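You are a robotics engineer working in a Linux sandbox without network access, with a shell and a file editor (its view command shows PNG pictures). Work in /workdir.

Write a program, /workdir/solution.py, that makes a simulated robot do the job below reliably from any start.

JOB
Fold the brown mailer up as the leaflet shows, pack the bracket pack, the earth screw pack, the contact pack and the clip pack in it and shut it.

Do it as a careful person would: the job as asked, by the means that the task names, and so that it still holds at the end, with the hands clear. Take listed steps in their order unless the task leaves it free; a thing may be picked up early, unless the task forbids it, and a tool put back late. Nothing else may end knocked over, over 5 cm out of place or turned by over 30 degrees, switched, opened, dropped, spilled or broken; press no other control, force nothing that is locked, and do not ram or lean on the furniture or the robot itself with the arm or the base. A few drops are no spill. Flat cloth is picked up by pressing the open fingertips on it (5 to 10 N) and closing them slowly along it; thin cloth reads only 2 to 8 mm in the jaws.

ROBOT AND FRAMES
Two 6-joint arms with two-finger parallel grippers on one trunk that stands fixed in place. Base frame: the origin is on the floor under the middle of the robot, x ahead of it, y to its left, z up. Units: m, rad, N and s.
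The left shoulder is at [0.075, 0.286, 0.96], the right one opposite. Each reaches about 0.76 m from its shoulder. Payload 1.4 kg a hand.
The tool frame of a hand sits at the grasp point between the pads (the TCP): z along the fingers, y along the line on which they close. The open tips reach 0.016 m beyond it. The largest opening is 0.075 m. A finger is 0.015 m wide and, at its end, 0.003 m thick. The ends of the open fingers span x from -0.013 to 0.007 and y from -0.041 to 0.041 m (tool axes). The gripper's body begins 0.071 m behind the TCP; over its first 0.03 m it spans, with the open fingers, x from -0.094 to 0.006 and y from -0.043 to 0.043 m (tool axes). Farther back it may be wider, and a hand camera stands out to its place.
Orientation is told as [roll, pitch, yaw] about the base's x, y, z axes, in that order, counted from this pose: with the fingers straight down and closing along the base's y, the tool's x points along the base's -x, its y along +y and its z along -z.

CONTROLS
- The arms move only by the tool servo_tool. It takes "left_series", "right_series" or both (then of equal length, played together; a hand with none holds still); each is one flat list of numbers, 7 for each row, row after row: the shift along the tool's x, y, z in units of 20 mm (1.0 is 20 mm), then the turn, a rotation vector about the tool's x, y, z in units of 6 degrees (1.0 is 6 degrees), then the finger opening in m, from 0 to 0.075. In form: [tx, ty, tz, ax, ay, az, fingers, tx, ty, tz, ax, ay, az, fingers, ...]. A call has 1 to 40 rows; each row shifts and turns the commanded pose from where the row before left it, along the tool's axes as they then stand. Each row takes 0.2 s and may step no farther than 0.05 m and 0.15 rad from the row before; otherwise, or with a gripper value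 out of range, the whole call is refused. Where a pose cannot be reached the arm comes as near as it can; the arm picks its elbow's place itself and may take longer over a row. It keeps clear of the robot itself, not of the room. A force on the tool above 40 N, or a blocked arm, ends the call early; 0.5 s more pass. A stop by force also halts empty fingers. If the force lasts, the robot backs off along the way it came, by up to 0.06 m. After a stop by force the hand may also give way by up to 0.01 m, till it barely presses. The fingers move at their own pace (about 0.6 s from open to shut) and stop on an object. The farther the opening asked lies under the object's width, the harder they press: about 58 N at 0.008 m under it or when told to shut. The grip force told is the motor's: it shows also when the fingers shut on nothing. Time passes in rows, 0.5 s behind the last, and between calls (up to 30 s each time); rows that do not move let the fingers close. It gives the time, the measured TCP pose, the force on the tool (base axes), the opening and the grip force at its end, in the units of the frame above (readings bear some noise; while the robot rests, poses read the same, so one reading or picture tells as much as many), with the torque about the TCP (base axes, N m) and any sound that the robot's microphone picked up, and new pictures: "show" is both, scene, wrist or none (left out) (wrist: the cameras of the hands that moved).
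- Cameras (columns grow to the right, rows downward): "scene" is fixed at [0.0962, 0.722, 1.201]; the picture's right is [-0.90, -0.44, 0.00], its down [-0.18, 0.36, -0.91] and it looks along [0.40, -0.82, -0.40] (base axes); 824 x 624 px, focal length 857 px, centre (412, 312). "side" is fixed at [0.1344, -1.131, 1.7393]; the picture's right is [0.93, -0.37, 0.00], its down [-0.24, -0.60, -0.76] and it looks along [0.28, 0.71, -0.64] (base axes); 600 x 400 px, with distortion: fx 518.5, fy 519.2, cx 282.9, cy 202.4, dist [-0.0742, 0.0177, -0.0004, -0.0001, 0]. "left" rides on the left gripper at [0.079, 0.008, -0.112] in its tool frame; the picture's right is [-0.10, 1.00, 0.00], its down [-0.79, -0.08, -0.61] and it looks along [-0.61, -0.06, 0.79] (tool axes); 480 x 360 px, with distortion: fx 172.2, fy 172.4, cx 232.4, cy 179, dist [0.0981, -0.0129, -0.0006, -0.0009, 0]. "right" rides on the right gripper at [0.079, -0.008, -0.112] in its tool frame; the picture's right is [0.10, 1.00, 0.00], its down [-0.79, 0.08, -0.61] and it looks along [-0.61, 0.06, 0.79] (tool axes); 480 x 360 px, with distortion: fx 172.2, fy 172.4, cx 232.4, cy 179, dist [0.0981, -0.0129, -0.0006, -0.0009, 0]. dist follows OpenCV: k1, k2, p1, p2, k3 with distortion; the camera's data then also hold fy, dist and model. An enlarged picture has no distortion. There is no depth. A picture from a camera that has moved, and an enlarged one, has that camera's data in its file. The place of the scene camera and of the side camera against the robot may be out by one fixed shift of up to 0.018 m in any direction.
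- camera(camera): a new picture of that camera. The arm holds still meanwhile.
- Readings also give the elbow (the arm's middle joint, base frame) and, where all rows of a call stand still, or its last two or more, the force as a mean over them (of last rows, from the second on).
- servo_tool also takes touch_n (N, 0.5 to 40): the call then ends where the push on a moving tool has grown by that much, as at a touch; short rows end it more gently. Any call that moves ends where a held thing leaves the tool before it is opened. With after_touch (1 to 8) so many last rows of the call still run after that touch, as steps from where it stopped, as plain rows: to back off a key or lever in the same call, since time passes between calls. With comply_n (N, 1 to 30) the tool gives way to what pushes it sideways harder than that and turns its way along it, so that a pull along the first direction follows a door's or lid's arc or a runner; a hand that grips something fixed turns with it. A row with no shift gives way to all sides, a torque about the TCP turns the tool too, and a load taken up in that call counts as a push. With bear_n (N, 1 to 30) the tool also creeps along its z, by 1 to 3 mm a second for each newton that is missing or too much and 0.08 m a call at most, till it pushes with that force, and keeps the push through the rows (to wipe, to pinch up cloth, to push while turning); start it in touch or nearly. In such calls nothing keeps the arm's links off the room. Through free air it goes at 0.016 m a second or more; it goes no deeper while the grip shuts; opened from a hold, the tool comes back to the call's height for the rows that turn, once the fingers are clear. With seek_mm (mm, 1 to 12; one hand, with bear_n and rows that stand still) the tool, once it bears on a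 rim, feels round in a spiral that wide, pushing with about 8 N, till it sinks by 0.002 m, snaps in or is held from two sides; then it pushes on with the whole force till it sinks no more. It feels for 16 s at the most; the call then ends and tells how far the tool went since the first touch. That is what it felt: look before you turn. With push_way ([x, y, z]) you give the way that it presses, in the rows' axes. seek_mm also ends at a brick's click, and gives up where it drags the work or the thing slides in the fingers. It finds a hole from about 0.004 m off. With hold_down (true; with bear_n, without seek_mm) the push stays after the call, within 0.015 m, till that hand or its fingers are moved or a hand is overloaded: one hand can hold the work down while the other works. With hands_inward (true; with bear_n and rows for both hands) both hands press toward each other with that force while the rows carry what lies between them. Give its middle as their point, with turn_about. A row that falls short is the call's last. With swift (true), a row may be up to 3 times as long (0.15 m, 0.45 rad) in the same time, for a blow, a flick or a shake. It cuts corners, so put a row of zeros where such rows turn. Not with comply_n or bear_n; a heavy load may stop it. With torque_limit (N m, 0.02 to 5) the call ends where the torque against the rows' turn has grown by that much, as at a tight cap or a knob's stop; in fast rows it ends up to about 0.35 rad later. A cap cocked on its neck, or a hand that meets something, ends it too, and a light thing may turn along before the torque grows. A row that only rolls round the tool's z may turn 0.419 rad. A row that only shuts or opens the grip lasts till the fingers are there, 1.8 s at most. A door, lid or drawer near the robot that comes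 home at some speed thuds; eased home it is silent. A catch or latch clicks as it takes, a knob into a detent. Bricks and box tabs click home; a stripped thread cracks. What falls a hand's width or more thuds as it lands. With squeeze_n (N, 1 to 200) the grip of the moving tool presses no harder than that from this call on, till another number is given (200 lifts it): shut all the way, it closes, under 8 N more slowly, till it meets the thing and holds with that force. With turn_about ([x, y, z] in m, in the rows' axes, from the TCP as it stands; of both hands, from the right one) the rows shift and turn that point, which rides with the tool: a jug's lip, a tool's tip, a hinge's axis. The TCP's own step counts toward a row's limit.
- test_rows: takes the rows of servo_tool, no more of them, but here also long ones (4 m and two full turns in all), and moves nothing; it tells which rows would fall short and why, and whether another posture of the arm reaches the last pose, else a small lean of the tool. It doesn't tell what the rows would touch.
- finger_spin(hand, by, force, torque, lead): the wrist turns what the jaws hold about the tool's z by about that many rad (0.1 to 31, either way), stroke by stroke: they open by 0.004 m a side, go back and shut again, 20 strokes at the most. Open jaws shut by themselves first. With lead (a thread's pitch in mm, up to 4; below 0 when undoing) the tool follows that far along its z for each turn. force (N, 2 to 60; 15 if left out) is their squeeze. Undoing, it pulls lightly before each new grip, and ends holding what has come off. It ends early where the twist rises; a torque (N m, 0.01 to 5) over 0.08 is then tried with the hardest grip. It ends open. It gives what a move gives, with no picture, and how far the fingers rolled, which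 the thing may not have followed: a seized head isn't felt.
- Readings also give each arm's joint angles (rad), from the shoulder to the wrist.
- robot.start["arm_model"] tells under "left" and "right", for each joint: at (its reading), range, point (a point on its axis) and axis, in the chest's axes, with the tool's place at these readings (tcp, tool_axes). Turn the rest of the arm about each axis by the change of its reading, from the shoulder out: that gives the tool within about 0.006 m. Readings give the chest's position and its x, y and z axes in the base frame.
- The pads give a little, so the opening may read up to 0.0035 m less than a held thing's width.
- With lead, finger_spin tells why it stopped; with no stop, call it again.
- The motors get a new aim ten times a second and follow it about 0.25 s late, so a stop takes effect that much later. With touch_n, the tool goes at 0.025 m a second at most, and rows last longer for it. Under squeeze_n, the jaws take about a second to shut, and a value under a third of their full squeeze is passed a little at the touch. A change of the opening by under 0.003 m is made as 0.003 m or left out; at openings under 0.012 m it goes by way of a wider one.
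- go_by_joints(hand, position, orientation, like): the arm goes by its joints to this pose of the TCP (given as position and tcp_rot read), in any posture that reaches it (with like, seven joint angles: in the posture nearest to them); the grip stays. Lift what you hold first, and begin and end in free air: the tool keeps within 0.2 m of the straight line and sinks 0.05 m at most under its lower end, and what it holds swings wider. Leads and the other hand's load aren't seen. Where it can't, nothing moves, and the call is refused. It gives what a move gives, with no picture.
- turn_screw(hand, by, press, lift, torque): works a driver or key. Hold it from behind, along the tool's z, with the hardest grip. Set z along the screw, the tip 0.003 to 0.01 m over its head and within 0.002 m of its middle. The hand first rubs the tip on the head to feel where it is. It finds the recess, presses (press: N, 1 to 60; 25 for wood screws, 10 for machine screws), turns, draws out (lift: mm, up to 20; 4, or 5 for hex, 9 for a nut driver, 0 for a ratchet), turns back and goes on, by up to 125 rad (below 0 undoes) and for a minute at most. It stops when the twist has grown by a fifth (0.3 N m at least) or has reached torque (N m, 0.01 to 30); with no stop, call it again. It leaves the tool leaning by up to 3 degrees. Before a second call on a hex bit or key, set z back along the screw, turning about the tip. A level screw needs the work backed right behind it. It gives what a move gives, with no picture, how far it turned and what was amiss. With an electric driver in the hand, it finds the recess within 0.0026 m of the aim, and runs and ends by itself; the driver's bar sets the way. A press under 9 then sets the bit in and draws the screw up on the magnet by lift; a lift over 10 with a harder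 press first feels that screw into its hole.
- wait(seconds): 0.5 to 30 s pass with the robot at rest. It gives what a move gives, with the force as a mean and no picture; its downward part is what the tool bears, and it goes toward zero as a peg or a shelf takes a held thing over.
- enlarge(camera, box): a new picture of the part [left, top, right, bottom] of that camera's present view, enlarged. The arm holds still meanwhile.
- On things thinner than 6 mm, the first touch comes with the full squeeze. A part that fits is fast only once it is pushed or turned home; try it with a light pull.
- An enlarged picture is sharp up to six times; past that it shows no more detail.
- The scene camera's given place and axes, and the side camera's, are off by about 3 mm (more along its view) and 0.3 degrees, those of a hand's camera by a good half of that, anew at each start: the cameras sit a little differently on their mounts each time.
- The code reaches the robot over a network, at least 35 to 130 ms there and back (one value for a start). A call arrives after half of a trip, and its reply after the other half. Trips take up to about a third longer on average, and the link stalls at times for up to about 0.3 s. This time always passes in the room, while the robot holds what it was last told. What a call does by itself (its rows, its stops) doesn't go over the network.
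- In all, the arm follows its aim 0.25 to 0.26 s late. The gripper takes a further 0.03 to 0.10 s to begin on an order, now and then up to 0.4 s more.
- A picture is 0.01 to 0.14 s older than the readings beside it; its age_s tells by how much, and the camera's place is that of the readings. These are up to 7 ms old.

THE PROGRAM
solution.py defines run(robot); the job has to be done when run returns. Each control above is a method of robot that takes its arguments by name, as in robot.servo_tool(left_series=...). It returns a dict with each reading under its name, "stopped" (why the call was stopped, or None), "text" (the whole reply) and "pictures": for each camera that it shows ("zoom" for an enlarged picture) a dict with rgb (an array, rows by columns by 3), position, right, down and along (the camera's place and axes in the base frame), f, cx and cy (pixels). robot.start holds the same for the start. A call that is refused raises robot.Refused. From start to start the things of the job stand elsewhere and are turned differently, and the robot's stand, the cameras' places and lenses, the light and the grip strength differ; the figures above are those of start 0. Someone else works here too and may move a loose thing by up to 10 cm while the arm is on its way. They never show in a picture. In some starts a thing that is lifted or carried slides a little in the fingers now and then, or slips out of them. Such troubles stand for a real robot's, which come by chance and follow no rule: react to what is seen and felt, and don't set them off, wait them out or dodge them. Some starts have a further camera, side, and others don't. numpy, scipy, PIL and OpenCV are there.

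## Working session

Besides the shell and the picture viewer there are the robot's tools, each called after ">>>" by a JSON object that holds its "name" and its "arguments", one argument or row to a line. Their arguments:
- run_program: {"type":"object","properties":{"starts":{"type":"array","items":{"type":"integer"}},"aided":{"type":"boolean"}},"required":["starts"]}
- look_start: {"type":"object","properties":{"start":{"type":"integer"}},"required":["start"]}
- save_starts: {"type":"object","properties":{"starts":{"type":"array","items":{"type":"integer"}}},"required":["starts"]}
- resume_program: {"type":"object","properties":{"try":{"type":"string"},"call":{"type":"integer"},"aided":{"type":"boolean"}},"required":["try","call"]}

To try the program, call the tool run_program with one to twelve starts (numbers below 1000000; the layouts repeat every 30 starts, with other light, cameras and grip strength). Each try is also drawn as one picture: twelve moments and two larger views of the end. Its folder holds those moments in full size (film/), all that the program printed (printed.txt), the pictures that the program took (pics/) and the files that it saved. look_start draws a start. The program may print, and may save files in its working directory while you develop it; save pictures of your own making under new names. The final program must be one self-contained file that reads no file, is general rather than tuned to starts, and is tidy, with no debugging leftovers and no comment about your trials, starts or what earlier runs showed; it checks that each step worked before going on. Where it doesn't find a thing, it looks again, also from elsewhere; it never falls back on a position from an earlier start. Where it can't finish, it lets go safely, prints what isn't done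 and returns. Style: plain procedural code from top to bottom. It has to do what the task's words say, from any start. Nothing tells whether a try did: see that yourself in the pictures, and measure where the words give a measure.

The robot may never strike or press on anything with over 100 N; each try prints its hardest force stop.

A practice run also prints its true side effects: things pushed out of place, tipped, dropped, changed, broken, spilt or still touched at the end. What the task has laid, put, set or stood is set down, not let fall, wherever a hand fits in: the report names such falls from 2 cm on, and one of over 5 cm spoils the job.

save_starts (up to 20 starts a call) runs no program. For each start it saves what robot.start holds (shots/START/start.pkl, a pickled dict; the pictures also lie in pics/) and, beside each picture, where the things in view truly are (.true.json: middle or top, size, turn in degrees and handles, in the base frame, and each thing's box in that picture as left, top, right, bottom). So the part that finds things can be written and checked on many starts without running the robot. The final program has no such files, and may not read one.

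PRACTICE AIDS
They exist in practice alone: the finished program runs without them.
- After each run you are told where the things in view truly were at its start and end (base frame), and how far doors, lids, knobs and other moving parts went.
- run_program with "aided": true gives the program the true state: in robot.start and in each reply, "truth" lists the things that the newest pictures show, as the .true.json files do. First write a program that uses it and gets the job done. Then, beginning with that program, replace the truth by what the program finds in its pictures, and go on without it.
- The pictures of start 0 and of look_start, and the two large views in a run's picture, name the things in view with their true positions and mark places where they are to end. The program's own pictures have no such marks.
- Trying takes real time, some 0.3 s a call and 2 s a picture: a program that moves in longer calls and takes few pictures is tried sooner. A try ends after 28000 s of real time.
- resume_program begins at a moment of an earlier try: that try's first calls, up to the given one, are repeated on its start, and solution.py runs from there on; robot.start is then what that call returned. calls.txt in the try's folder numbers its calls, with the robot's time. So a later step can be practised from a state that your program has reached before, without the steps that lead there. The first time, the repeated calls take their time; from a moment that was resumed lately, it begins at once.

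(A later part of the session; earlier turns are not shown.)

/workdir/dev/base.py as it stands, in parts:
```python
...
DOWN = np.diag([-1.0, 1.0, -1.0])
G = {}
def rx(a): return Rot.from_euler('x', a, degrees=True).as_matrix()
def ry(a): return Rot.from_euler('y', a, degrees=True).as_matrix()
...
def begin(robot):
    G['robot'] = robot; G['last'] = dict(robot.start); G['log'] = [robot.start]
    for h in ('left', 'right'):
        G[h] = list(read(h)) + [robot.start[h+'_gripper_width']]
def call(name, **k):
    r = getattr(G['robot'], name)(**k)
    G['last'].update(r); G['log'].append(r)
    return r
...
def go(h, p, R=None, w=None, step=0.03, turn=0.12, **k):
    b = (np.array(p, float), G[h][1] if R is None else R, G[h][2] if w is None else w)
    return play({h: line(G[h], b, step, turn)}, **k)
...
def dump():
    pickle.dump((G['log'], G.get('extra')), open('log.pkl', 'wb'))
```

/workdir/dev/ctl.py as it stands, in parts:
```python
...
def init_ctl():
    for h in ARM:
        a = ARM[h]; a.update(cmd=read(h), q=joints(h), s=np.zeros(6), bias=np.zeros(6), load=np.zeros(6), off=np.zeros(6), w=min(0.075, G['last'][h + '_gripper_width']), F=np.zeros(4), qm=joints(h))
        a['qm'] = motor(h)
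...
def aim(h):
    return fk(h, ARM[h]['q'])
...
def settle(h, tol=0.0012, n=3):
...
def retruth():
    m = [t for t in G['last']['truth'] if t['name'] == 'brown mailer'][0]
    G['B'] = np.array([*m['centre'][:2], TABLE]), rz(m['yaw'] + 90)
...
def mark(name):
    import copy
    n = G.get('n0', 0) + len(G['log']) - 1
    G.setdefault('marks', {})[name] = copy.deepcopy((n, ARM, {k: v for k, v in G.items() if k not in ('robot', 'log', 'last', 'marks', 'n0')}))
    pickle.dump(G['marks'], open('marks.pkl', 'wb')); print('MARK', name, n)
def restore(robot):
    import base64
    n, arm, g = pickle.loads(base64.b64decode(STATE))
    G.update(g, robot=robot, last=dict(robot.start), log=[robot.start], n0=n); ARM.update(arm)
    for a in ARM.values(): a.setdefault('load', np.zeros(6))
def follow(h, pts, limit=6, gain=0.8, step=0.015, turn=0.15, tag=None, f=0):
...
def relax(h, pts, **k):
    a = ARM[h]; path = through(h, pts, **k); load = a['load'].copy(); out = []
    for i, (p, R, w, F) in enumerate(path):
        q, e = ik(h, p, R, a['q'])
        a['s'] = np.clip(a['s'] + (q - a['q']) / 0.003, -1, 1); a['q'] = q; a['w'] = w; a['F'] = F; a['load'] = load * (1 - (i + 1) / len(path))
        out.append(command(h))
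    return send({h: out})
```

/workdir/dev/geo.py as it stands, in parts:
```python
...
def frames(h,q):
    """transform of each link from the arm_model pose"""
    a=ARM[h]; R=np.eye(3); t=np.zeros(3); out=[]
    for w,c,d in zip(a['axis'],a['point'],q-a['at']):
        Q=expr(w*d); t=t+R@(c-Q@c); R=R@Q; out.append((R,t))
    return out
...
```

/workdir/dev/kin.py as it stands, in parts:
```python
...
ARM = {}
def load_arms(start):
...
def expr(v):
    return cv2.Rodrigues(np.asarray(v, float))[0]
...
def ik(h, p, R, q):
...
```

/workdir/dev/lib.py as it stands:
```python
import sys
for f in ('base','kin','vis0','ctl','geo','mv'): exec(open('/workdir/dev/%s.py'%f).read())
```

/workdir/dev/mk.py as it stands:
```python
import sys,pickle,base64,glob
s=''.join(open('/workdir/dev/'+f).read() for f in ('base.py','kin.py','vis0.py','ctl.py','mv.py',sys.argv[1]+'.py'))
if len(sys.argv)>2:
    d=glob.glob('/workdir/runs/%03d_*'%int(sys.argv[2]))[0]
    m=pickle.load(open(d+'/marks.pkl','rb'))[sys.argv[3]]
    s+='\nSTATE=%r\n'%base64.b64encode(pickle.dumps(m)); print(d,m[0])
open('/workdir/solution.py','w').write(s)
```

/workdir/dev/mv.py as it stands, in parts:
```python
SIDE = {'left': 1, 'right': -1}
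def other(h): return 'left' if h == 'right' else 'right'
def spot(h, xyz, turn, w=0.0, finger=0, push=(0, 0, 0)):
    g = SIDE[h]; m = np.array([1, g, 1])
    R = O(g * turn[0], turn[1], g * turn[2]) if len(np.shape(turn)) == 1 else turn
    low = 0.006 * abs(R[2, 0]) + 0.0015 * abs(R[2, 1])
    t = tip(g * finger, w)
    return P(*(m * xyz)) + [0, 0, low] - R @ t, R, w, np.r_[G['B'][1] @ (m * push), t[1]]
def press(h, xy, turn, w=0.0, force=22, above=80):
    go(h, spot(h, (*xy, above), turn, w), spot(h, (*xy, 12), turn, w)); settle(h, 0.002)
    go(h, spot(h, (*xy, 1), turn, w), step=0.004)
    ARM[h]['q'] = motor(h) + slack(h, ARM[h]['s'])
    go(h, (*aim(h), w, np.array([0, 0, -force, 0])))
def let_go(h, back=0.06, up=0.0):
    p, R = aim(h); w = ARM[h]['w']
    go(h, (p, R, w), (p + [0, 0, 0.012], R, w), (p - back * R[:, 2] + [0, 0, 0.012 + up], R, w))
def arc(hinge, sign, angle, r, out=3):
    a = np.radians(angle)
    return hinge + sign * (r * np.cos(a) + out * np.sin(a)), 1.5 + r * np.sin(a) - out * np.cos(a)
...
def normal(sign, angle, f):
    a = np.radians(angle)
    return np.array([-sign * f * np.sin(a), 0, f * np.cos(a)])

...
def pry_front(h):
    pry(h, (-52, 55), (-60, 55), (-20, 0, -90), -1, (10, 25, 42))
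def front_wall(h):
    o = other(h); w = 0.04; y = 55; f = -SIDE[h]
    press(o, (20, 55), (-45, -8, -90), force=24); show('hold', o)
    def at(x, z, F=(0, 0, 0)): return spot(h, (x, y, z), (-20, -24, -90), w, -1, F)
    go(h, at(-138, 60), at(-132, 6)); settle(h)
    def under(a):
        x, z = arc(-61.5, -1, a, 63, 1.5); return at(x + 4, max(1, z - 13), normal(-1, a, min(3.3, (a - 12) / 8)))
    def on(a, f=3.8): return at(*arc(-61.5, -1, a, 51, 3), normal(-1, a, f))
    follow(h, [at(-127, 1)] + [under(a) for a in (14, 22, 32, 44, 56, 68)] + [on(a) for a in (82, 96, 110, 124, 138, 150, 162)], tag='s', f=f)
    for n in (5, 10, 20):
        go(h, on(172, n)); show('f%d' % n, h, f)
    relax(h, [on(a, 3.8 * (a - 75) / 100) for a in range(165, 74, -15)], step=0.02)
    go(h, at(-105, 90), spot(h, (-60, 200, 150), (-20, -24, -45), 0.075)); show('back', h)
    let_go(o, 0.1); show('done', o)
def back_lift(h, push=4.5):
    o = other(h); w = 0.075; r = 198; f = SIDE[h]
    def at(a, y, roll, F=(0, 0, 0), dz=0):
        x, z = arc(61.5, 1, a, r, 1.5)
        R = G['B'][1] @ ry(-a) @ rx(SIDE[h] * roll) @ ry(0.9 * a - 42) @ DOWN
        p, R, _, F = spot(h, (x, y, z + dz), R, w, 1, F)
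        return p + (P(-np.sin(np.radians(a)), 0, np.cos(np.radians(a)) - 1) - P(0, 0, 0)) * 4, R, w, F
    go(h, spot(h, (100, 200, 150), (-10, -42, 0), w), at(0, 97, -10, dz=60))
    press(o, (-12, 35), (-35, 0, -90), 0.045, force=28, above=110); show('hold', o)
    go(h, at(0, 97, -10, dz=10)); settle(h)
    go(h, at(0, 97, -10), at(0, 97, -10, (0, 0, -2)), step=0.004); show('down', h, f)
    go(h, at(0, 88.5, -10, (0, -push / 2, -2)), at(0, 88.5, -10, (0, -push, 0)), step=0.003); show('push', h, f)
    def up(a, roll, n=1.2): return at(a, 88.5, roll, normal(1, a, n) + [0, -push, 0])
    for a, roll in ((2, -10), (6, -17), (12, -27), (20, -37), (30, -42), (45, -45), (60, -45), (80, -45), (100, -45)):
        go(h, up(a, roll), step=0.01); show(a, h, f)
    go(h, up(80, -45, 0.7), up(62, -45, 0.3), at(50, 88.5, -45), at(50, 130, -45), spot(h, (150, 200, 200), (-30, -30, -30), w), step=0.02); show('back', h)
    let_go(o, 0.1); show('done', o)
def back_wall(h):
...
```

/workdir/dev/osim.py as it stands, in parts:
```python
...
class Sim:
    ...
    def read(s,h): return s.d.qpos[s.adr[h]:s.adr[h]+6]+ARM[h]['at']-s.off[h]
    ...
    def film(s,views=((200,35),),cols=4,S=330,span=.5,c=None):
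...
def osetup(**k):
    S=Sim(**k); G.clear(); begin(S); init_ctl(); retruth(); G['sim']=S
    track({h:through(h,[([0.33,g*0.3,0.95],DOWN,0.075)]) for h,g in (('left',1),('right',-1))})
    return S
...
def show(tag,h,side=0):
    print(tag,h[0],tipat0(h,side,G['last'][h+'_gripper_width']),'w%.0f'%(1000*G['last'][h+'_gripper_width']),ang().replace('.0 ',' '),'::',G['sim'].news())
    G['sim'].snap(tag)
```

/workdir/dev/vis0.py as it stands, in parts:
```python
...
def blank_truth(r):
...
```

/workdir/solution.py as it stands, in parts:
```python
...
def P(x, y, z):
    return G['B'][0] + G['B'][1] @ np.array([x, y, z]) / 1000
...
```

```bash
cd /workdir/dev; python - <<'E'
s=open('mv.py').read()
s=s.replace("press(o, (20, 55), (-45, -8, -90), force=24)","press(o, (18, 50), (-38, 0, 0), force=24)")
s=s[:s.index('def back_lift')]
s+='''def back_wall(h, push=4.5):
    o = other(h); f = SIDE[h]
    def at(a, y, out, roll, F=(0, 0, 0), w=0.06):
        x, z = arc(61.5, 1, a, 198, out)
        R = G['B'][1] @ ry(-a) @ rx(SIDE[h] * roll) @ ry(np.interp(a, (0, 90, 150), (-42, 35, 20))) @ DOWN
        p, R, _, F = spot(h, (x, y, z), R, w, 1, F)
        return p + (P(-np.sin(np.radians(a)), 0, np.cos(np.radians(a)) - 1) - P(0, 0, 0)) * 4, R, w, F
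    go(h, spot(h, (100, 200, 150), (-10, -42, 0), 0.06), at(0, 97, -60, -8))
    press(o, (0, 35), (-35, 0, -90), 0.045, force=28, above=110); show('hold', o)
    go(h, at(0, 97, -8, -8)); settle(h)
    go(h, at(0, 97, 1.5, -8), at(0, 97, 1.5, -8, (0, 0, -2)), step=0.004); show('down', h, f)
    go(h, at(0, 88.5, 1.5, -8, (0, -push / 2, -2)), at(0, 88.5, 1.5, -8, (0, -push, 0)), step=0.003); show('push', h, f)
    def up(a, n): return at(a, 88.5, 1.5, -8, normal(1, a, n) + [0, -push, 0])
    for a in (3, 10, 20, 32):
        go(h, up(a, 1.2), step=0.008); show(a, h, f)
    go(h, up(16, 0.3), at(14, 100, 1.5, -8), at(10, 112, 10, -25), at(6, 105, 17, -40)); show('rest', h, f)
    def behind(a): return at(a, 62, np.interp(a, (6, 10, 90, 130), (17, 25, 22, 4)), np.interp(a, (6, 30, 80, 150), (-40, -48, -55, -115)), normal(1, a, 1.0), np.interp(a, (60, 110), (0.06, 0.03)))
    go(h, at(6, 75, 17, -40), behind(12), step=0.008); show('under', h, f)
    for a in (25, 45, 65, 88):
        go(h, behind(a), step=0.015); show(a, h, f)
    go(h, behind(65), behind(38)); let_go(o, 0.1)
    go(o, spot(o, (0, 190, 130), (-15, 0, -90), 0.06)); show('free', h, f)
    press(o, (0, 190), (-15, 0, -90), 0.06, force=24, above=130); show('hold', o)
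    follow(h, [behind(a) for a in (55, 75, 92, 108, 120, 130, 138, 145, 149)], limit=2, step=0.025, tag='s', f=f)
    mark('lid')
    let_go(o, 0.03, 0.05)
    turn = (-30, 0, -90)
    go(o, spot(o, (25, 120, 110), turn), spot(o, (18, 55, 50), turn)); settle(o)
    follow(o, [spot(o, (*np.insert(arc(61.5, 1, a, 52, 2), 1, 55),), turn, 0, 0, normal(1, a, n)) for a, n in ((148, 0), (156, 4), (164, 6), (170, 7))], limit=8, tag='p')
    for n in (10, 20):
        go(o, spot(o, (*np.insert(arc(61.5, 1, 174, 52, 2), 1, 55),), turn, 0, 0, normal(1, 174, n))); show('f%d' % n, o)
    relax(o, [spot(o, (18, 55, 45), turn)], step=0.008); go(o, spot(o, (25, 120, 110), turn), spot(o, (0, 250, 150), turn)); show('off', o)
    relax(h, [behind(a) for a in range(140, 59, -16)], step=0.025); go(h, at(60, 180, 22, -55), spot(h, (0, 250, 150), turn)); show('done', h)
'''
open('mv.py','w').write(s)
s=open('osim.py').read()
s+="def mark(name): pass\n"
open('osim.py','w').write(s)
E
cat > /tmp/t.py <<'E'
exec(open('/workdir/dev/lib.py').read()); exec(open('/workdir/dev/osim.py').read())
S=osetup(box=(.39,0,0),mu=float(sys.argv[1]),folds={'front wall':15})
front_wall('left'); retruth(); S.frames=[]; back_wall('left')
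S.frames=S.frames[::3]
S.film(((270,15),),4,350,.6)
E
time python /tmp/t.py 0.8 | cut -c1-190 | sed 's/r.f+1.0>base:..//; s/r.f-1.0>base:..//' | tail -42
```

```text
s9 e[-1.  1. -1.] F[ 0.1 -0.6 -0.5] l [-48.   56.2  52.5] w40 fwa=106 | 392 2 0 a-1 t0 :: l.f-1.0>fw:4 
s10 e[-0.  1. -0.] F[ 0.1 -0.7 -0.3] l [-35.8  55.8  47.6] w40 fwa=120 | 392 2 0 a-1 t0 :: l.f-1.0>fw:4 
s11 e[-0.  0. -0.] F[ 0.1 -0.7 -0.3] l [-25.7  55.4  40.2] w40 fwa=134 | 392 2 0 a-1 t0 :: l.f-1.0>fw:4 
s12 e[-1.  0.  1.] F[ 0.8 -1.  -1.4] l [-19.7  55.1  33.4] w40 fwa=145 lfea=-2 rfea=-2 | 392 2 0 a-1 t0 :: l.f-1.0>fw:6 
s13 e[-2. -0.  6.] F[ 3.9 -2.1 -6.3] l [-16.5  54.8  28.5] w40 fwa=151 lfea=-9 rfea=-9 | 393 2 0 a-1 t0 :: l.f-1.0>fw:13 
f5 l [-10.7  54.4  13.3] w40 fwa=170 lfea=-63 rfea=-63 | 393 2 0 a-1 t0 :: l.f-1.0>fw:16 
f10 l [-9.8 54.3  8.1] w40 fwa=177 lfea=-79 rfea=-79 | 393 2 0 a-1 t0 :: l.f-1.0>fw:9 
f20 l [-9.5 54.4  5.4] w40 fwa=180 lfea=-86 rfea=-86 | 393 2 0 a-1 t0 :: l.f-1.0>base:7 l.f-1.0>fw:10 
back l [-59.9 199.9 153.1] w75 fwa=93 lfea=-58 rfea=-58 | 393 2 0 a-1 t0 :: l.f-1.0>base:7 l.f-1.0>fw:10 
done r [  17.9 -111.2   94.4] w0 fwa=93 lfea=-58 rfea=-58 | 393 2 0 a-1 t0 :: 
hold r [ -0.3 -35.3   6.4] w45 fwa=93 lfea=-58 rfea=-58 | 393 2 0 a-1 t0 ::  r.f-1.0>base:5
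down l [259.2  96.2   4.1] w60 fwa=93 lfea=-58 rfea=-58 | 392 2 0 a-1 t0 :: l.f+1.0>table:4  r.f-1.0>base:8
push l [259.1  91.8   4.2] w60 fwa=93 lfea=-58 rfea=-58 | 393 2 0 a-1 t0 :: l.f+1.0>table:5 l.f+1.0>tf:5  r.f-1.0>base:9
3 l [259.6  89.4  18.6] w60 bwa=3 fwa=93 lfea=-58 li=2 rfea=-58 | 393 2 0 a-2 t0 :: l.f+1.0>tf:5  r.f-1.0>base:9
10 l [256.9  88.9  41.4] w60 bwa=7 fwa=93 lfea=-58 li=6 rfea=-58 | 393 1 0 a-2 t0 :: l.f+1.0>tf:4  r.f-1.0>base:9
20 l [247.8  86.8  73.6] w60 bwa=16 fwa=93 lfea=-58 li=7 rfea=-58 | 394 1 0 a-2 t0 :: l.f+1.0>tf:4  r.f-1.0>base:9
32 l [229.   85.7 110.8] w60 bwa=29 fwa=93 lfea=-58 li=6 rfea=-58 | 394 1 0 a-2 t0 :: l.f+1.0>tf:4  r.f-1.0>base:9
rest l [260.  105.6   9.7] w60 bwa=8 fwa=93 lfea=-58 rfea=-58 | 394 1 0 a-3 t0 :: l.f+1.0>tf:4  
under l [267.4  79.8  23. ] w60 bwa=10 fwa=93 lfea=-58 rfea=-58 | 394 1 0 a-3 t0 :: l.f+1.1>llw:4 l.f+1.1>lid:4  
25 l [251.2  67.5  65.6] w60 bwa=21 fwa=93 lfea=-58 li=3 rfea=-58 | 394 1 0 a-3 t0 :: l.f+1.1>llw:0 l.f+1.1>lid:3  r.f-1.0>base:9
45 l [212.2  64.9 121.2] w60 bwa=41 fwa=93 lfea=-58 li=6 rfea=-58 | 394 1 0 a-3 t0 :: l.f+1.1>lid:1  r.f-1.0>base:9
65 l [160.6  71.2 164.2] w57 bwa=60 fwa=93 lfea=-58 li=5 rfea=-58 | 394 1 0 a-3 t0 :: l.f+1.1>lid:3 l.f+1.1>tf:4  r.f-1.0>base:9
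88 l [ 98.8  79.4 188.1] w44 bwa=78 fwa=93 lfea=-58 li=6 rfea=-58 tfl=4 | 392 2 0 a-2 t0 :: l.f+1.0>tf:3 l.f+1.1>tf:6   r.l3.2>tf:7
free l [230.9  62.1 112. ] w60 bwa=38 fwa=93 lfea=-58 rfea=-58 | 392 2 0 a-2 t0 :: l.f+1.0>tf:1 l.f+1.1>tf:5  r.l3.2>tf:5
hold r [  -0.4 -191.     3.7] w60 bwa=38 fwa=93 lfea=-58 rfea=-58 | 392 2 0 a-2 t0 :: l.f+1.1>tf:1 r.f+1.0>riw:18 r.f-1.0>riw:11
s0 e[ 0. -1.  3.] F[ 0.2 -0.1 -0.4] l [191.2  61.2 156.8] w60 bwa=53 fwa=93 lfea=-58 li=2 rfea=-58 riwa=2 | 392 1 7 a-2 t3 :: l.f+1.1>tf:1 r.f+1.0>riw:24 r.f-1.0>riw:12
s1 e[-0.  1. -2.] F[ 0.1 -0.1 -0.2] l [130.6  63.  187.4] w51 bwa=70 fwa=93 lfea=-58 li=4 rfea=-58 riwa=2 | 391 1 8 a-2 t3 :: l.f+1.1>tf:1 r.f+1.0>riw:25 r.f-1.0>riw:12
s2 e[-0.  1. -2.] F[-0.  -0.2  0.1] l [ 71.6  63.4 199.1] w41 bwa=85 fwa=93 lfea=-58 li=6 rfea=-58 riwa=2 rowa=2 | 390 1 8 a-1 t3 :: l.f+1.0>tf:1 l.f+1.1>tf:1 r.f+1.0>riw:24 r.f-1.0>riw:13
s3 e[9. 1. 4.] F[-2.   0.8  0.9] l [ 18.6  63.8 199. ] w31 bwa=77 fwa=94 lfea=-58 li=37 rfea=-58 riwa=3 rlwi=-9 rowa=-2 rwto=2 | 383 1 12 a1 t3 :: l.f+1.0>tf:4 l.f+1.1>tf:1 r.f+1.0>riw:29 r.
s4 e[8. 5. 3.] F[-2.5 -1.   0.3] l [-24.7  67.7 179.6] w30 bwa=83 fwa=94 lfea=-58 li=45 rfea=-58 riwa=2 rlwi=-37 | 380 2 7 a2 t2 :: l.f+1.0>tf:4 r.f+1.0>riw:30 r.f-1.0>riw:15 r.f-1.2>rlw:5 r
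s5 e[-8. -3. -0.] F[ 0.3 -1.7 -1.2] l [-74.3  58.8 153.6] w30 bwa=99 fwa=93 lfea=-58 li=43 rfea=-58 riwa=2 rlwi=-41 rowa=-2 | 378 2 1 a2 t0 :: l.f+1.0>tf:3 r.f+1.0>riw:28 r.f-1.0>riw:16 r.l5
s6 e[-3. -4.  3.] F[ 0.7 -0.6 -1.5] l [-88.7  57.9 137.7] w30 bwa=103 fwa=93 lfea=-58 li=47 rfea=-58 riwa=2 rlwi=-42 rowa=-2 | 377 1 1 a2 t0 :: l.f+1.0>tf:2 r.f+1.0>riw:20 r.f-1.0>riw:23 r.l
s7 e[ 0.  0. -1.] F[ 0.2  0.1 -0.8] l [-100.4   62.3  114. ] w30 bwa=105 fwa=93 lfea=-58 li=54 rfea=-58 riwa=2 rlwi=-44 rowa=-2 | 377 2 1 a2 t0 :: l.f+1.0>tf:2 r.f+1.0>riw:21 r.f-1.0>riw:16 
s8 e[2. 1. 0.] F[-0.1 -0.1 -0.8] l [-106.1   62.7  103.3] w30 bwa=107 fwa=93 lfea=-58 li=56 rfea=-58 riwa=2 rlwi=-45 rowa=-2 | 377 1 1 a2 t0 :: l.f+1.0>tf:2 r.f+1.0>riw:22 r.f-1.0>riw:16 r.l
p0 e[ 2. -6.  1.] F[-0.1  1.2 -0.9] r [ 20.8 -61.   34.3] w0 bwa=132 fwa=94 lfea=-58 li=34 rbea=-3 rfea=-58 rlwi=5 rowa=2 tfl=-7 | 371 68 5 a15 t2 :: l.f+1.0>lid:12 l.f+1.0>tf:3 l.f-1.1>lid:
p1 e[ 3. -2. -4.] F[-1.   1.1  0.8] r [ 18.5 -57.2  23.8] w0 bwa=130 fwa=94 lfea=-58 li=34 rfea=-65 rlwi=32 tfl=-5 | 370 67 2 a16 t1 :: l.f+1.0>lid:21 l.f-1.1>lid:13 l.f-1.1>tf:5 r.f+1.0>rlw
p2 e[ 4. -1. -0.] F[-1.5  1.2  1.3] r [ 15.9 -56.3  20.2] w0 bwa=132 fwa=92 lfea=-58 li=31 rfea=-67 rlwi=38 tfl=-3 | 370 66 2 a16 t1 :: l.f+1.0>lid:22 l.f-1.1>lid:15 l.f-1.1>tf:4 r.f+1.0>rlw
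p3 e[ 3. -1.  2.] F[-1.7  1.6  0.7] r [ 14.1 -55.8  17.4] w0 bwa=133 fwa=91 lfea=-58 li=28 rfea=-68 rlwi=42 tfl=-2 | 370 66 1 a16 t0 :: l.f+1.0>lid:23 l.f-1.1>lid:17 l.f-1.1>tf:3 r.f+1.0>rlw
f10 r [  8.5 -58.1   9. ] w0 bwa=140 fwa=86 lfea=-58 li=17 rfea=-63 rlwi=44 | 371 65 0 a16 t0 :: l.f+1.0>lid:24 l.f+1.0>tf:3 l.f-1.1>lid:19 l.f-1.1>tf:2 r.f+1.0>rlw:12 r.f+1.1>rlw:4 WARN {'l
f20 r [  6.3 -59.    5.6] w0 bwa=142 fwa=84 lfea=-58 li=15 rfea=-62 rlwi=46 | 372 65 1 a16 t0 :: l.f+1.0>lid:20 l.f+1.0>tf:9 l.f-1.1>lid:18 r.f+1.0>rlw:7 r.f+1.0>row:7 r.f+1.1>rlw:13 r.f-1.0
off r [  -9.4 -220.4  153.9] w0 bwa=120 fwa=93 lfea=-58 li=43 rfea=-58 rlwi=21 tfl=-2 | 361 55 2 a14 t1 :: l.f+1.0>lid:16 l.f+1.0>tf:4 l.f-1.1>lid:15 l.f-1.1>tf:5 r.f+1.0>rlw:14 r.f+1.0>row:
done l [  0.4 249.7 153.5] w0 bwa=71 fwa=95 lfea=-58 li=25 rfea=-58 rlwi=21 | 416 7 60 a24 t72 :: l.f+1.0>lid:6 l.f+1.0>tf:1 l.f-1.0>tf:1 l.f-1.1>lid:4 l.f-1.1>tf:2 l.l5.0>tf:3 WARN {'l.l5.0
real	0m8.970s
user	0m9.087s
sys	0m0.068s
```

```bash
cd /workdir/dev; cat > e11.py <<'E'
def run(robot):
    restore(robot); G['min']=0.9
    pry_front('left'); retruth(); mark('b')
    front_wall('left'); retruth()
    mark('c'); dump()
E
python mk.py e11 16 cal
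```

```text
/workdir/runs/016_start20 18
```

>>> {"name": "resume_program", "arguments": {
  "try": "016_start20",
  "call": 18,
  "aided": true
}}

```text
start 20: the program ran to its end; ended at 94 s after 39 calls; force stops 0; side effects: none; picture: runs/023_start20/film.png
truly, at the start (base frame, m): brown mailer middle [0.391, 0.021, 0.741], turned -93.0 degrees; bracket pack middle [0.426, 0.355, 0.752], turned -137.0 degrees; brown mailer inside top [0.395, 0.021, 0.743], turned -93.0 degrees; earth screw pack middle [0.582, 0.207, 0.749], turned -159.0 degrees; contact pack middle [0.422, -0.367, 0.75], turned -88.0 degrees; clip pack middle [0.504, -0.269, 0.749], turned 121.0 degrees; brown mailer left front ear middle [0.306, 0.153, 0.741], turned to -0.0 degrees (shut 90.0, open 0.0); brown mailer front wall middle [0.298, 0.026, 0.741], turned to 0.0 degrees (shut 90.0, open 0.0); brown mailer left outer wall middle [0.398, 0.156, 0.741], turned to 0.0 degrees (shut 90.0, open 0.0); brown mailer right front ear middle [0.293, -0.101, 0.741], turned to -0.0 degrees (shut 90.0, open 0.0); brown mailer left wall top middle [0.399, 0.191, 0.741], turned to 0.0 degrees (shut 90.0, open 0.0); brown mailer right outer wall middle [0.384, -0.113, 0.741], turned to 0.0 degrees (shut 90.0, open 0.0); brown mailer right wall top middle [0.383, -0.148, 0.741], turned to 0.0 degrees (shut 90.0, open 0.0); brown mailer left inner wall middle [0.401, 0.225, 0.741], turned to 0.0 degrees (shut 90.0, open 0.0); brown mailer right inner wall middle [0.381, -0.182, 0.741], turned to 0.0 degrees (shut 90.0, open 0.0); brown mailer left back ear middle [0.489, 0.144, 0.741], turned to 0.0 degrees (shut 90.0, open 0.0)
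truly, at the end (base frame, m): brown mailer middle [0.388, 0.022, 0.742], turned -93.0 degrees; bracket pack middle [0.426, 0.355, 0.752], turned -137.0 degrees; brown mailer inside top [0.392, 0.021, 0.743], turned -93.0 degrees; earth screw pack middle [0.582, 0.207, 0.749], turned -159.0 degrees; contact pack middle [0.422, -0.367, 0.75], turned -88.0 degrees; clip pack middle [0.504, -0.269, 0.749], turned 121.0 degrees; brown mailer right outer wall middle [0.381, -0.113, 0.742], turned to 0.1 degrees (shut 90.0, open 0.0); brown mailer right wall top middle [0.38, -0.148, 0.742], turned to -0.0 degrees (shut 90.0, open 0.0); brown mailer right back ear middle [0.473, -0.11, 0.742], turned to 0.0 degrees (shut 90.0, open 0.0); brown mailer right inner wall middle [0.378, -0.182, 0.742], turned to -0.0 degrees (shut 90.0, open 0.0); brown mailer right front ear middle [0.29, -0.101, 0.745], turned to -0.0 degrees (shut 90.0, open 0.0); brown mailer left inner wall middle [0.398, 0.226, 0.742], turned to 0.0 degrees (shut 90.0, open 0.0); brown mailer back wall middle [0.481, 0.017, 0.742], turned to -0.0 degrees (shut 90.0, open 0.0); brown mailer left wall top middle [0.396, 0.191, 0.742], turned to 0.0 degrees (shut 90.0, open 0.0); brown mailer left front ear middle [0.303, 0.153, 0.745], turned to 0.0 degrees (shut 90.0, open 0.0); brown mailer left outer wall middle [0.395, 0.156, 0.742], turned to 0.1 degrees (shut 90.0, open 0.0)
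truly, parts that move: brown mailer left front ear turns from 90 (shut) to 0 (open) degrees: -0 at the start, -0 to -0 on the way, 0 at the end; brown mailer front wall turns from 90 (shut) to 0 (open) degrees: 0 at the start, 0 to 13.1 on the way, 6.7 at the end; brown mailer left outer wall turns from 90 (shut) to 0 (open) degrees: 0 at the start, 0 to 0.1 on the way, 0.1 at the end; brown mailer right front ear turns from 90 (shut) to 0 (open) degrees: -0 at the start, -0 to -0 on the way, -0 at the end; brown mailer left wall top turns from 90 (shut) to 0 (open) degrees: 0 at the start, 0 to 0 on the way, 0 at the end; brown mailer right outer wall turns from 90 (shut) to 0 (open) degrees: 0 at the start, 0 to 0.1 on the way, 0.1 at the end; brown mailer right wall top turns from 90 (shut) to 0 (open) degrees: 0 at the start, 0 to 0 on the way, -0 at the end; brown mailer left inner wall turns from 90 (shut) to 0 (open) degrees: 0 at the start, 0 to 0 on the way, 0 at the end
squeeze l tip [-62.2  59.3   2.9] F [-1.8, -0.3, 24.1] w67.5  | 389 22 1 a-3 t0
10 l tip [-61.9  61.6   1.1] F [-4.8, 0.5, 25.8] w66.7 fwa=13 | 389 22 1 a-3 t0
25 l tip [-67.   62.2   1.5] F [-2.8, 0.4, 22.9] w53.4 fwa=5 | 389 22 1 a-3 t0
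42 l tip [-70.7  61.2   0.8] F [-3.3, 1.4, 17.9] w2.0 fwa=5 | 386 21 1 a-2 t0
pried l tip [-95.7  53.3  88.7] F [5.0, -1.0, -1.3] w75.0 fwa=6 | 386 21 1 a-2 t0
MARK b 28
hold r tip [ 18.1 -52.3  -2.7] F [-3.6, -2.4, 24.4] w0.0 fwa=6 | 386 21 0 a-2 t0
s0 e[-12.   4.  -3.] F[ 4.6 -1.2 -5.6] l tip [-139.9   58.5    1.2] F [-10.1, 3.9, 8.8] w40.4 fwa=6 | 386 21 0 a-2 t0
s1 e[-18.   4.  -7.] F[ 8.3 -1.2 -7.7] l tip [-139.2   58.7   -1.2] F [-13.6, 3.4, 9.9] w40.7 fwa=6 | 386 21 0 a-2 t0
s2 e[-19.   4. -13.] F[5.2 0.9 0.8] l tip [-137.9   59.2    1.6] F [-8.5, -1.4, -10.9] w40.8 fwa=6 | 386 21 0 a-2 t0
s3 e[ 33. -12.  27.] F[ 3.  -0.3 -5.3] l tip [-75.8  42.8  48.9] F [0.9, -1.1, -1.1] w40.0 fwa=7 | 388 21 0 a-3 t0
s4 e[ 38. -16.  30.] F[-2.4  0.1 -6.5] l tip [-60.4  38.1  62.4] F [0.2, -2.7, -3.8] w40.0 fwa=7 | 388 21 0 a-3 t0
s5 e[11.  2.  5.] F[-4.7 -0.4 -4.3] l tip [-81.1  56.6  46.6] F [-1.7, 0.2, -4.7] w40.0 fwa=7 | 388 21 0 a-3 t0
s6 e[ 3. -0.  2.] F[-4.9 -0.6 -4. ] l tip [-79.2  54.7  50.6] F [-3.1, 1.1, -1.9] w40.0 fwa=7 | 388 21 0 a-3 t0
s7 e[ 5. -1.  2.] F[-6.1 -0.3 -2.4] l tip [-65.9  54.   55.7] F [-4.1, 2.0, 1.0] w40.0 fwa=7 | 388 21 0 a-3 t0
s8 e[-0.  3. -2.] F[-6.1 -0.6 -1.3] l tip [-59.3  58.2  53.2] F [-4.3, 2.1, 0.5] w40.0 fwa=7 | 388 21 0 a-3 t0
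s9 e[-1.  1. -2.] F[-6.2 -0.5 -0.2] l tip [-48.2  56.2  50.9] F [-4.8, 1.6, 0.0] w40.0 fwa=7 | 388 21 0 a-3 t0
s10 e[-6.  5. -6.] F[-5.7 -0.8  0.7] l tip [-42.2  59.9  42.8] F [-3.6, 2.2, 1.4] w40.0 fwa=7 | 388 21 0 a-3 t0
s11 e[-8.  3. -5.] F[-5.  -0.9  1.4] l tip [-33.9  57.9  35.4] F [-4.3, 2.1, 2.4] w40.0 fwa=7 | 388 21 0 a-3 t0
s12 e[-7.  2. -5.] F[-4.3 -0.9  1.8] l tip [-26.3  57.5  28. ] F [-4.7, 2.2, 2.0] w40.0 fwa=7 | 388 21 0 a-3 t0
s13 e[-8.  2. -5.] F[-3.4 -0.9  2. ] l tip [-22.5  56.8  18.4] F [-3.5, 1.9, 2.5] w40.0 fwa=7 | 388 21 0 a-3 t0
f5 l tip [-20.5  57.9   8.2] F [-3.5, 1.0, 2.6] w40.0 fwa=7 | 388 21 0 a-3 t0
f10 l tip [-20.8  58.1   6.1] F [-2.7, 0.9, 5.9] w39.9 fwa=7 | 388 21 0 a-3 t0
f20 l tip [-22.1  58.4   4.3] F [-4.0, 0.0, 15.1] w39.6 fwa=7 | 388 21 0 a-3 t0
back l tip [-42.9 208.8 160.5] F [0.0, -0.6, -2.9] w75.0 fwa=7 | 388 21 0 a-3 t0
done r tip [  18.8 -110.3   95.2] F [0.0, 1.1, -3.9] w0.0  | 388 22 1 a-3 t0
MARK c 57
```

```bash
cd /workdir/dev; cat > e12.py <<'E'
def run(robot):
    begin(robot); load_arms(robot.start); init_ctl()
    G['B'] = B = blank_truth(robot.start)
    rng = np.random.default_rng(1); D = []
    for h, g in (('left', 1), ('right', -1)):
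        go(other(h), ([0.3, -g * 0.4, 0.98], DOWN))
        n = 0
        while n < 12:
            xyz = np.array([rng.uniform(-120, 200), rng.uniform(-20, 200), rng.uniform(50, 130)])
            turn = (rng.uniform(-50, 5), rng.uniform(-40, 10), rng.uniform(-95, 10))
            b = spot(h, xyz, turn, 0.05)
            q, e = ik(h, b[0], b[1], ARM[h]['q'])
            cam = b[0] + b[1] @ [0.09, 0, -0.125]
            if e > 1e-4 or q[2] < 0.45 or abs(q[3]) > 1.45 or cam[0] < 0.23 or cam[2] < 0.83: continue
            n += 1
            for k in range(3):
                if k: b = (b[0] + rng.normal(size=3) * 0.008, b[1] @ expr(rng.normal(size=3) * 0.04), 0.05)
                r = go(h, b); d = dict(h=h, cmd=ARM[h]['cmd'], s=ARM[h]['s'].copy(), r={k: v for k, v in r.items() if k.startswith(h)})
                if k < 2: d['pic'] = call('camera', camera=h)['pictures'][h]
                D.append(d)
        for xy, turn in (((0, 40), (-30, 0, 0)), ((-40, 60), (-20, -24, -90)), ((200, 60), (-10, -42, 0))):
            go(h, spot(h, (*xy, 60), turn, 0.05))
            press(h, xy, turn, 0.05, 3)
            for f in (3, 10, 20, 28, 10):
                r = go(h, (*aim(h), 0.05, np.array([0, 0, -f, 0])))
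                D.append(dict(h=h, cmd=ARM[h]['cmd'], s=ARM[h]['s'].copy(), r={k: v for k, v in r.items() if k.startswith(h)}, pic=call('camera', camera=h)['pictures'][h], f=f, truth=G['last']['truth']))
            let_go(h)
        go(h, ([0.3, g * 0.4, 0.98], DOWN))
    pickle.dump((robot.start, D), open('cal.pkl', 'wb'))
E
python mk.py e12
```

```text
(no output)
```

>>> {"name": "run_program", "arguments": {
  "starts": [20,21,22],
  "aided": true
}}

```text
start 20: the program ran to its end; ended at 227 s after 231 calls; force stops 0; side effects: none; picture: runs/024_start20/film.png
truly, at the start (base frame, m): brown mailer middle [0.391, 0.021, 0.741], turned -93.0 degrees; bracket pack middle [0.426, 0.355, 0.752], turned -137.0 degrees; brown mailer inside top [0.395, 0.021, 0.743], turned -93.0 degrees; earth screw pack middle [0.582, 0.207, 0.749], turned -159.0 degrees; contact pack middle [0.422, -0.367, 0.75], turned -88.0 degrees; clip pack middle [0.504, -0.269, 0.749], turned 121.0 degrees; brown mailer left front ear middle [0.306, 0.153, 0.741], turned to -0.0 degrees (shut 90.0, open 0.0); brown mailer front wall middle [0.298, 0.026, 0.741], turned to 0.0 degrees (shut 90.0, open 0.0); brown mailer left outer wall middle [0.398, 0.156, 0.741], turned to 0.0 degrees (shut 90.0, open 0.0); brown mailer right front ear middle [0.293, -0.101, 0.741], turned to -0.0 degrees (shut 90.0, open 0.0); brown mailer left wall top middle [0.399, 0.191, 0.741], turned to 0.0 degrees (shut 90.0, open 0.0); brown mailer right outer wall middle [0.384, -0.113, 0.741], turned to 0.0 degrees (shut 90.0, open 0.0); brown mailer right wall top middle [0.383, -0.148, 0.741], turned to 0.0 degrees (shut 90.0, open 0.0); brown mailer left inner wall middle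 [0.401, 0.225, 0.741], turned to 0.0 degrees (shut 90.0, open 0.0); brown mailer right inner wall middle [0.381, -0.182, 0.741], turned to 0.0 degrees (shut 90.0, open 0.0); brown mailer left back ear middle [0.489, 0.144, 0.741], turned to 0.0 degrees (shut 90.0, open 0.0)
truly, at the end (base frame, m): brown mailer middle [0.435, 0.03, 0.742], turned -96.0 degrees; bracket pack middle [0.426, 0.355, 0.752], turned -137.0 degrees; brown mailer inside top [0.439, 0.029, 0.743], turned -96.0 degrees; earth screw pack middle [0.582, 0.207, 0.749], turned -159.0 degrees; contact pack middle [0.422, -0.367, 0.75], turned -88.0 degrees; clip pack middle [0.504, -0.269, 0.749], turned 121.0 degrees; brown mailer left inner wall middle [0.455, 0.233, 0.742], turned to 0.0 degrees (shut 90.0, open 0.0); brown mailer left front ear middle [0.357, 0.166, 0.742], turned to 0.1 degrees (shut 90.0, open 0.0); brown mailer right inner wall middle [0.415, -0.173, 0.742], turned to -0.0 degrees (shut 90.0, open 0.0); brown mailer left wall top middle [0.452, 0.199, 0.742], turned to 0.0 degrees (shut 90.0, open 0.0); brown mailer left outer wall middle [0.449, 0.164, 0.742], turned to 0.0 degrees (shut 90.0, open 0.0); brown mailer right wall top middle [0.418, -0.139, 0.742], turned to -0.0 degrees (shut 90.0, open 0.0); brown mailer right front ear middle [0.331, -0.088, 0.742], turned to 0.0 degrees (shut 90.0, open 0.0); brown mailer right outer wall middle [0.422, -0.105, 0.742], turned to 0.0 degrees (shut 90.0, open 0.0); brown mailer left back ear middle [0.539, 0.147, 0.742], turned to 0.0 degrees (shut 90.0, open 0.0); leaflet middle [0.714, -0.36, 0.883], turned -90.0 degrees
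truly, parts that move: brown mailer left front ear turns from 90 (shut) to 0 (open) degrees: -0 at the start, -0 to 0.1 on the way, 0.1 at the end; brown mailer front wall turns from 90 (shut) to 0 (open) degrees: 0 at the start, 0 to 0 on the way, -0 at the end; brown mailer left outer wall turns from 90 (shut) to 0 (open) degrees: 0 at the start, 0 to 0 on the way, 0 at the end; brown mailer right front ear turns from 90 (shut) to 0 (open) degrees: -0 at the start, -0 to -0 on the way, 0 at the end; brown mailer left wall top turns from 90 (shut) to 0 (open) degrees: 0 at the start, 0 to 0 on the way, 0 at the end; brown mailer right outer wall turns from 90 (shut) to 0 (open) degrees: 0 at the start, 0 to 0 on the way, 0 at the end; brown mailer right wall top turns from 90 (shut) to 0 (open) degrees: 0 at the start, 0 to 0 on the way, -0 at the end; brown mailer left inner wall turns from 90 (shut) to 0 (open) degrees: 0 at the start, 0 to 0 on the way, 0 at the end
  STOP stopped in row 3 (left hand): the arm was blocked (hand on something outside); the commanded pose is now the measured one []

start 21: the program ran to its end; ended at 217 s after 232 calls; force stops 0; side effects: none; picture: runs/024_start21/film.png
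truly, at the start (base frame, m): brown mailer middle [0.419, 0.014, 0.741], turned -87.0 degrees; bracket pack middle [0.417, 0.472, 0.752], turned 6.0 degrees; brown mailer inside top [0.423, 0.015, 0.743], turned -87.0 degrees; earth screw pack middle [0.489, 0.319, 0.749], turned 88.0 degrees; contact pack middle [0.318, -0.231, 0.75], turned 158.0 degrees; clip pack middle [0.319, -0.321, 0.749], turned -91.0 degrees; brown mailer right front ear middle [0.334, -0.118, 0.741], turned to -0.0 degrees (shut 90.0, open 0.0); brown mailer right outer wall middle [0.426, -0.12, 0.741], turned to 0.0 degrees (shut 90.0, open 0.0); brown mailer left front ear middle [0.321, 0.137, 0.741], turned to -0.0 degrees (shut 90.0, open 0.0); brown mailer front wall middle [0.326, 0.01, 0.741], turned to 0.0 degrees (shut 90.0, open 0.0); brown mailer right wall top middle [0.428, -0.155, 0.741], turned to 0.0 degrees (shut 90.0, open 0.0); brown mailer right inner wall middle [0.429, -0.19, 0.741], turned to 0.0 degrees (shut 90.0, open 0.0); brown mailer left outer wall middle [0.412, 0.149, 0.741], turned to 0.0 degrees (shut 90.0, open 0.0); brown mailer left wall top middle [0.41, 0.184, 0.741], turned to 0.0 degrees (shut 90.0, open 0.0); brown mailer left inner wall middle [0.409, 0.218, 0.741], turned to 0.0 degrees (shut 90.0, open 0.0); brown mailer right back ear middle [0.517, -0.108, 0.741], turned to 0.0 degrees (shut 90.0, open 0.0)
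truly, at the end (base frame, m): brown mailer middle [0.419, 0.023, 0.742], turned -88.0 degrees; bracket pack middle [0.417, 0.472, 0.752], turned 6.0 degrees; brown mailer inside top [0.423, 0.023, 0.743], turned -88.0 degrees; earth screw pack middle [0.489, 0.319, 0.749], turned 88.0 degrees; contact pack middle [0.318, -0.231, 0.75], turned 158.0 degrees; clip pack middle [0.319, -0.321, 0.749], turned -91.0 degrees; brown mailer left inner wall middle [0.413, 0.227, 0.742], turned to 0.0 degrees (shut 90.0, open 0.0); brown mailer right inner wall middle [0.425, -0.181, 0.742], turned to -0.0 degrees (shut 90.0, open 0.0); brown mailer left wall top middle [0.414, 0.193, 0.742], turned to 0.0 degrees (shut 90.0, open 0.0); brown mailer left front ear middle [0.323, 0.147, 0.742], turned to 0.0 degrees (shut 90.0, open 0.0); brown mailer right wall top middle [0.424, -0.147, 0.742], turned to -0.0 degrees (shut 90.0, open 0.0); brown mailer left outer wall middle [0.415, 0.158, 0.742], turned to 0.0 degrees (shut 90.0, open 0.0); brown mailer right front ear middle [0.331, -0.107, 0.742], turned to 0.0 degrees (shut 90.0, open 0.0); brown mailer right outer wall middle [0.423, -0.112, 0.742], turned to 0.0 degrees (shut 90.0, open 0.0); brown mailer left back ear middle [0.507, 0.153, 0.742], turned to 0.0 degrees (shut 90.0, open 0.0); brown mailer right back ear middle [0.515, -0.102, 0.742], turned to 0.0 degrees (shut 90.0, open 0.0)
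truly, parts that move: brown mailer right front ear turns from 90 (shut) to 0 (open) degrees: -0 at the start, -0 to -0 on the way, 0 at the end; brown mailer right outer wall turns from 90 (shut) to 0 (open) degrees: 0 at the start, 0 to 0 on the way, 0 at the end; brown mailer left front ear turns from 90 (shut) to 0 (open) degrees: -0 at the start, -0 to -0 on the way, 0 at the end; brown mailer front wall turns from 90 (shut) to 0 (open) degrees: 0 at the start, 0 to 0 on the way, 0 at the end; brown mailer right wall top turns from 90 (shut) to 0 (open) degrees: 0 at the start, 0 to 0 on the way, -0 at the end; brown mailer right inner wall turns from 90 (shut) to 0 (open) degrees: 0 at the start, 0 to 0 on the way, -0 at the end; brown mailer left outer wall turns from 90 (shut) to 0 (open) degrees: 0 at the start, 0 to 0 on the way, 0 at the end; brown mailer left wall top turns from 90 (shut) to 0 (open) degrees: 0 at the start, 0 to 0 on the way, 0 at the end
  STOP stopped in row 3 (left hand): the arm was blocked (hand on something outside); the commanded pose is now the measured one []
  STOP stopped in row 3 (right hand): the arm was blocked (hand on something outside); the commanded pose is now the measured one []

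start 22: the program ran to its end; ended at 224 s after 232 calls; force stops 1, the hardest at 42 N; side effects: none; picture: runs/024_start22/film.png
truly, at the start (base frame, m): brown mailer middle [0.44, -0.013, 0.741], turned -97.0 degrees; bracket pack middle [0.455, 0.426, 0.752], turned 129.0 degrees; brown mailer inside top [0.444, -0.013, 0.743], turned -97.0 degrees; earth screw pack middle [0.561, 0.302, 0.749], turned -9.0 degrees; contact pack middle [0.425, -0.361, 0.75], turned -119.0 degrees; clip pack middle [0.616, -0.34, 0.749], turned 7.0 degrees; brown mailer left front ear middle [0.366, 0.126, 0.741], turned to -0.0 degrees (shut 90.0, open 0.0); brown mailer right front ear middle [0.333, -0.127, 0.741], turned to -0.0 degrees (shut 90.0, open 0.0); brown mailer front wall middle [0.348, -0.001, 0.741], turned to 0.0 degrees (shut 90.0, open 0.0); brown mailer left outer wall middle [0.458, 0.121, 0.741], turned to 0.0 degrees (shut 90.0, open 0.0); brown mailer right outer wall middle [0.423, -0.146, 0.741], turned to 0.0 degrees (shut 90.0, open 0.0); brown mailer right wall top middle [0.418, -0.181, 0.741], turned to 0.0 degrees (shut 90.0, open 0.0); brown mailer left wall top middle [0.462, 0.156, 0.741], turned to 0.0 degrees (shut 90.0, open 0.0); brown mailer right inner wall middle [0.414, -0.215, 0.741], turned to 0.0 degrees (shut 90.0, open 0.0); brown mailer left inner wall middle [0.467, 0.19, 0.741], turned to 0.0 degrees (shut 90.0, open 0.0); brown mailer right back ear middle [0.515, -0.151, 0.741], turned to 0.0 degrees (shut 90.0, open 0.0)
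truly, at the end (base frame, m): brown mailer middle [0.457, 0.001, 0.742], turned -101.0 degrees; bracket pack middle [0.455, 0.426, 0.752], turned 129.0 degrees; brown mailer inside top [0.461, 0.001, 0.743], turned -101.0 degrees; earth screw pack middle [0.561, 0.302, 0.749], turned -9.0 degrees; contact pack middle [0.425, -0.361, 0.75], turned -119.0 degrees; clip pack middle [0.616, -0.34, 0.749], turned 7.0 degrees; brown mailer right inner wall middle [0.417, -0.199, 0.742], turned to 0.0 degrees (shut 90.0, open 0.0); brown mailer right wall top middle [0.424, -0.165, 0.741], turned to 0.0 degrees (shut 90.0, open 0.0); brown mailer right front ear middle [0.342, -0.106, 0.742], turned to 0.0 degrees (shut 90.0, open 0.0); brown mailer right outer wall middle [0.431, -0.131, 0.742], turned to -0.0 degrees (shut 90.0, open 0.0); brown mailer left inner wall middle [0.496, 0.202, 0.742], turned to 0.0 degrees (shut 90.0, open 0.0); brown mailer left front ear middle [0.391, 0.144, 0.742], turned to 0.0 degrees (shut 90.0, open 0.0); brown mailer left wall top middle [0.49, 0.168, 0.742], turned to 0.0 degrees (shut 90.0, open 0.0); brown mailer right back ear middle [0.522, -0.141, 0.742], turned to 0.1 degrees (shut 90.0, open 0.0); brown mailer left outer wall middle [0.483, 0.134, 0.742], turned to -0.0 degrees (shut 90.0, open 0.0)
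truly, parts that move: brown mailer left front ear turns from 90 (shut) to 0 (open) degrees: -0 at the start, -0 to -0 on the way, 0 at the end; brown mailer right front ear turns from 90 (shut) to 0 (open) degrees: -0 at the start, -0 to 0.1 on the way, 0 at the end; brown mailer front wall turns from 90 (shut) to 0 (open) degrees: 0 at the start, 0 to 0 on the way, 0 at the end; brown mailer left outer wall turns from 90 (shut) to 0 (open) degrees: 0 at the start, 0 to 0 on the way, -0 at the end; brown mailer right outer wall turns from 90 (shut) to 0 (open) degrees: 0 at the start, 0 to 0 on the way, -0 at the end; brown mailer right wall top turns from 90 (shut) to 0 (open) degrees: 0 at the start, 0 to 0 on the way, 0 at the end; brown mailer left wall top turns from 90 (shut) to 0 (open) degrees: 0 at the start, 0 to 0 on the way, 0 at the end; brown mailer right inner wall turns from 90 (shut) to 0 (open) degrees: 0 at the start, 0 to 0 on the way, 0 at the end
  STOP stopped in row 3 (left hand): the arm was blocked (hand on something outside); the commanded pose is now the measured one []
  STOP stopped in row 3 (right hand): the force on the tool passed its limit at 42 N (the readings are from after the stop); the commanded pose is now the measured one []
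  STOP stopped in row 3 (right hand): the arm was blocked (hand on something outside); the commanded pose is now the measured one []
```

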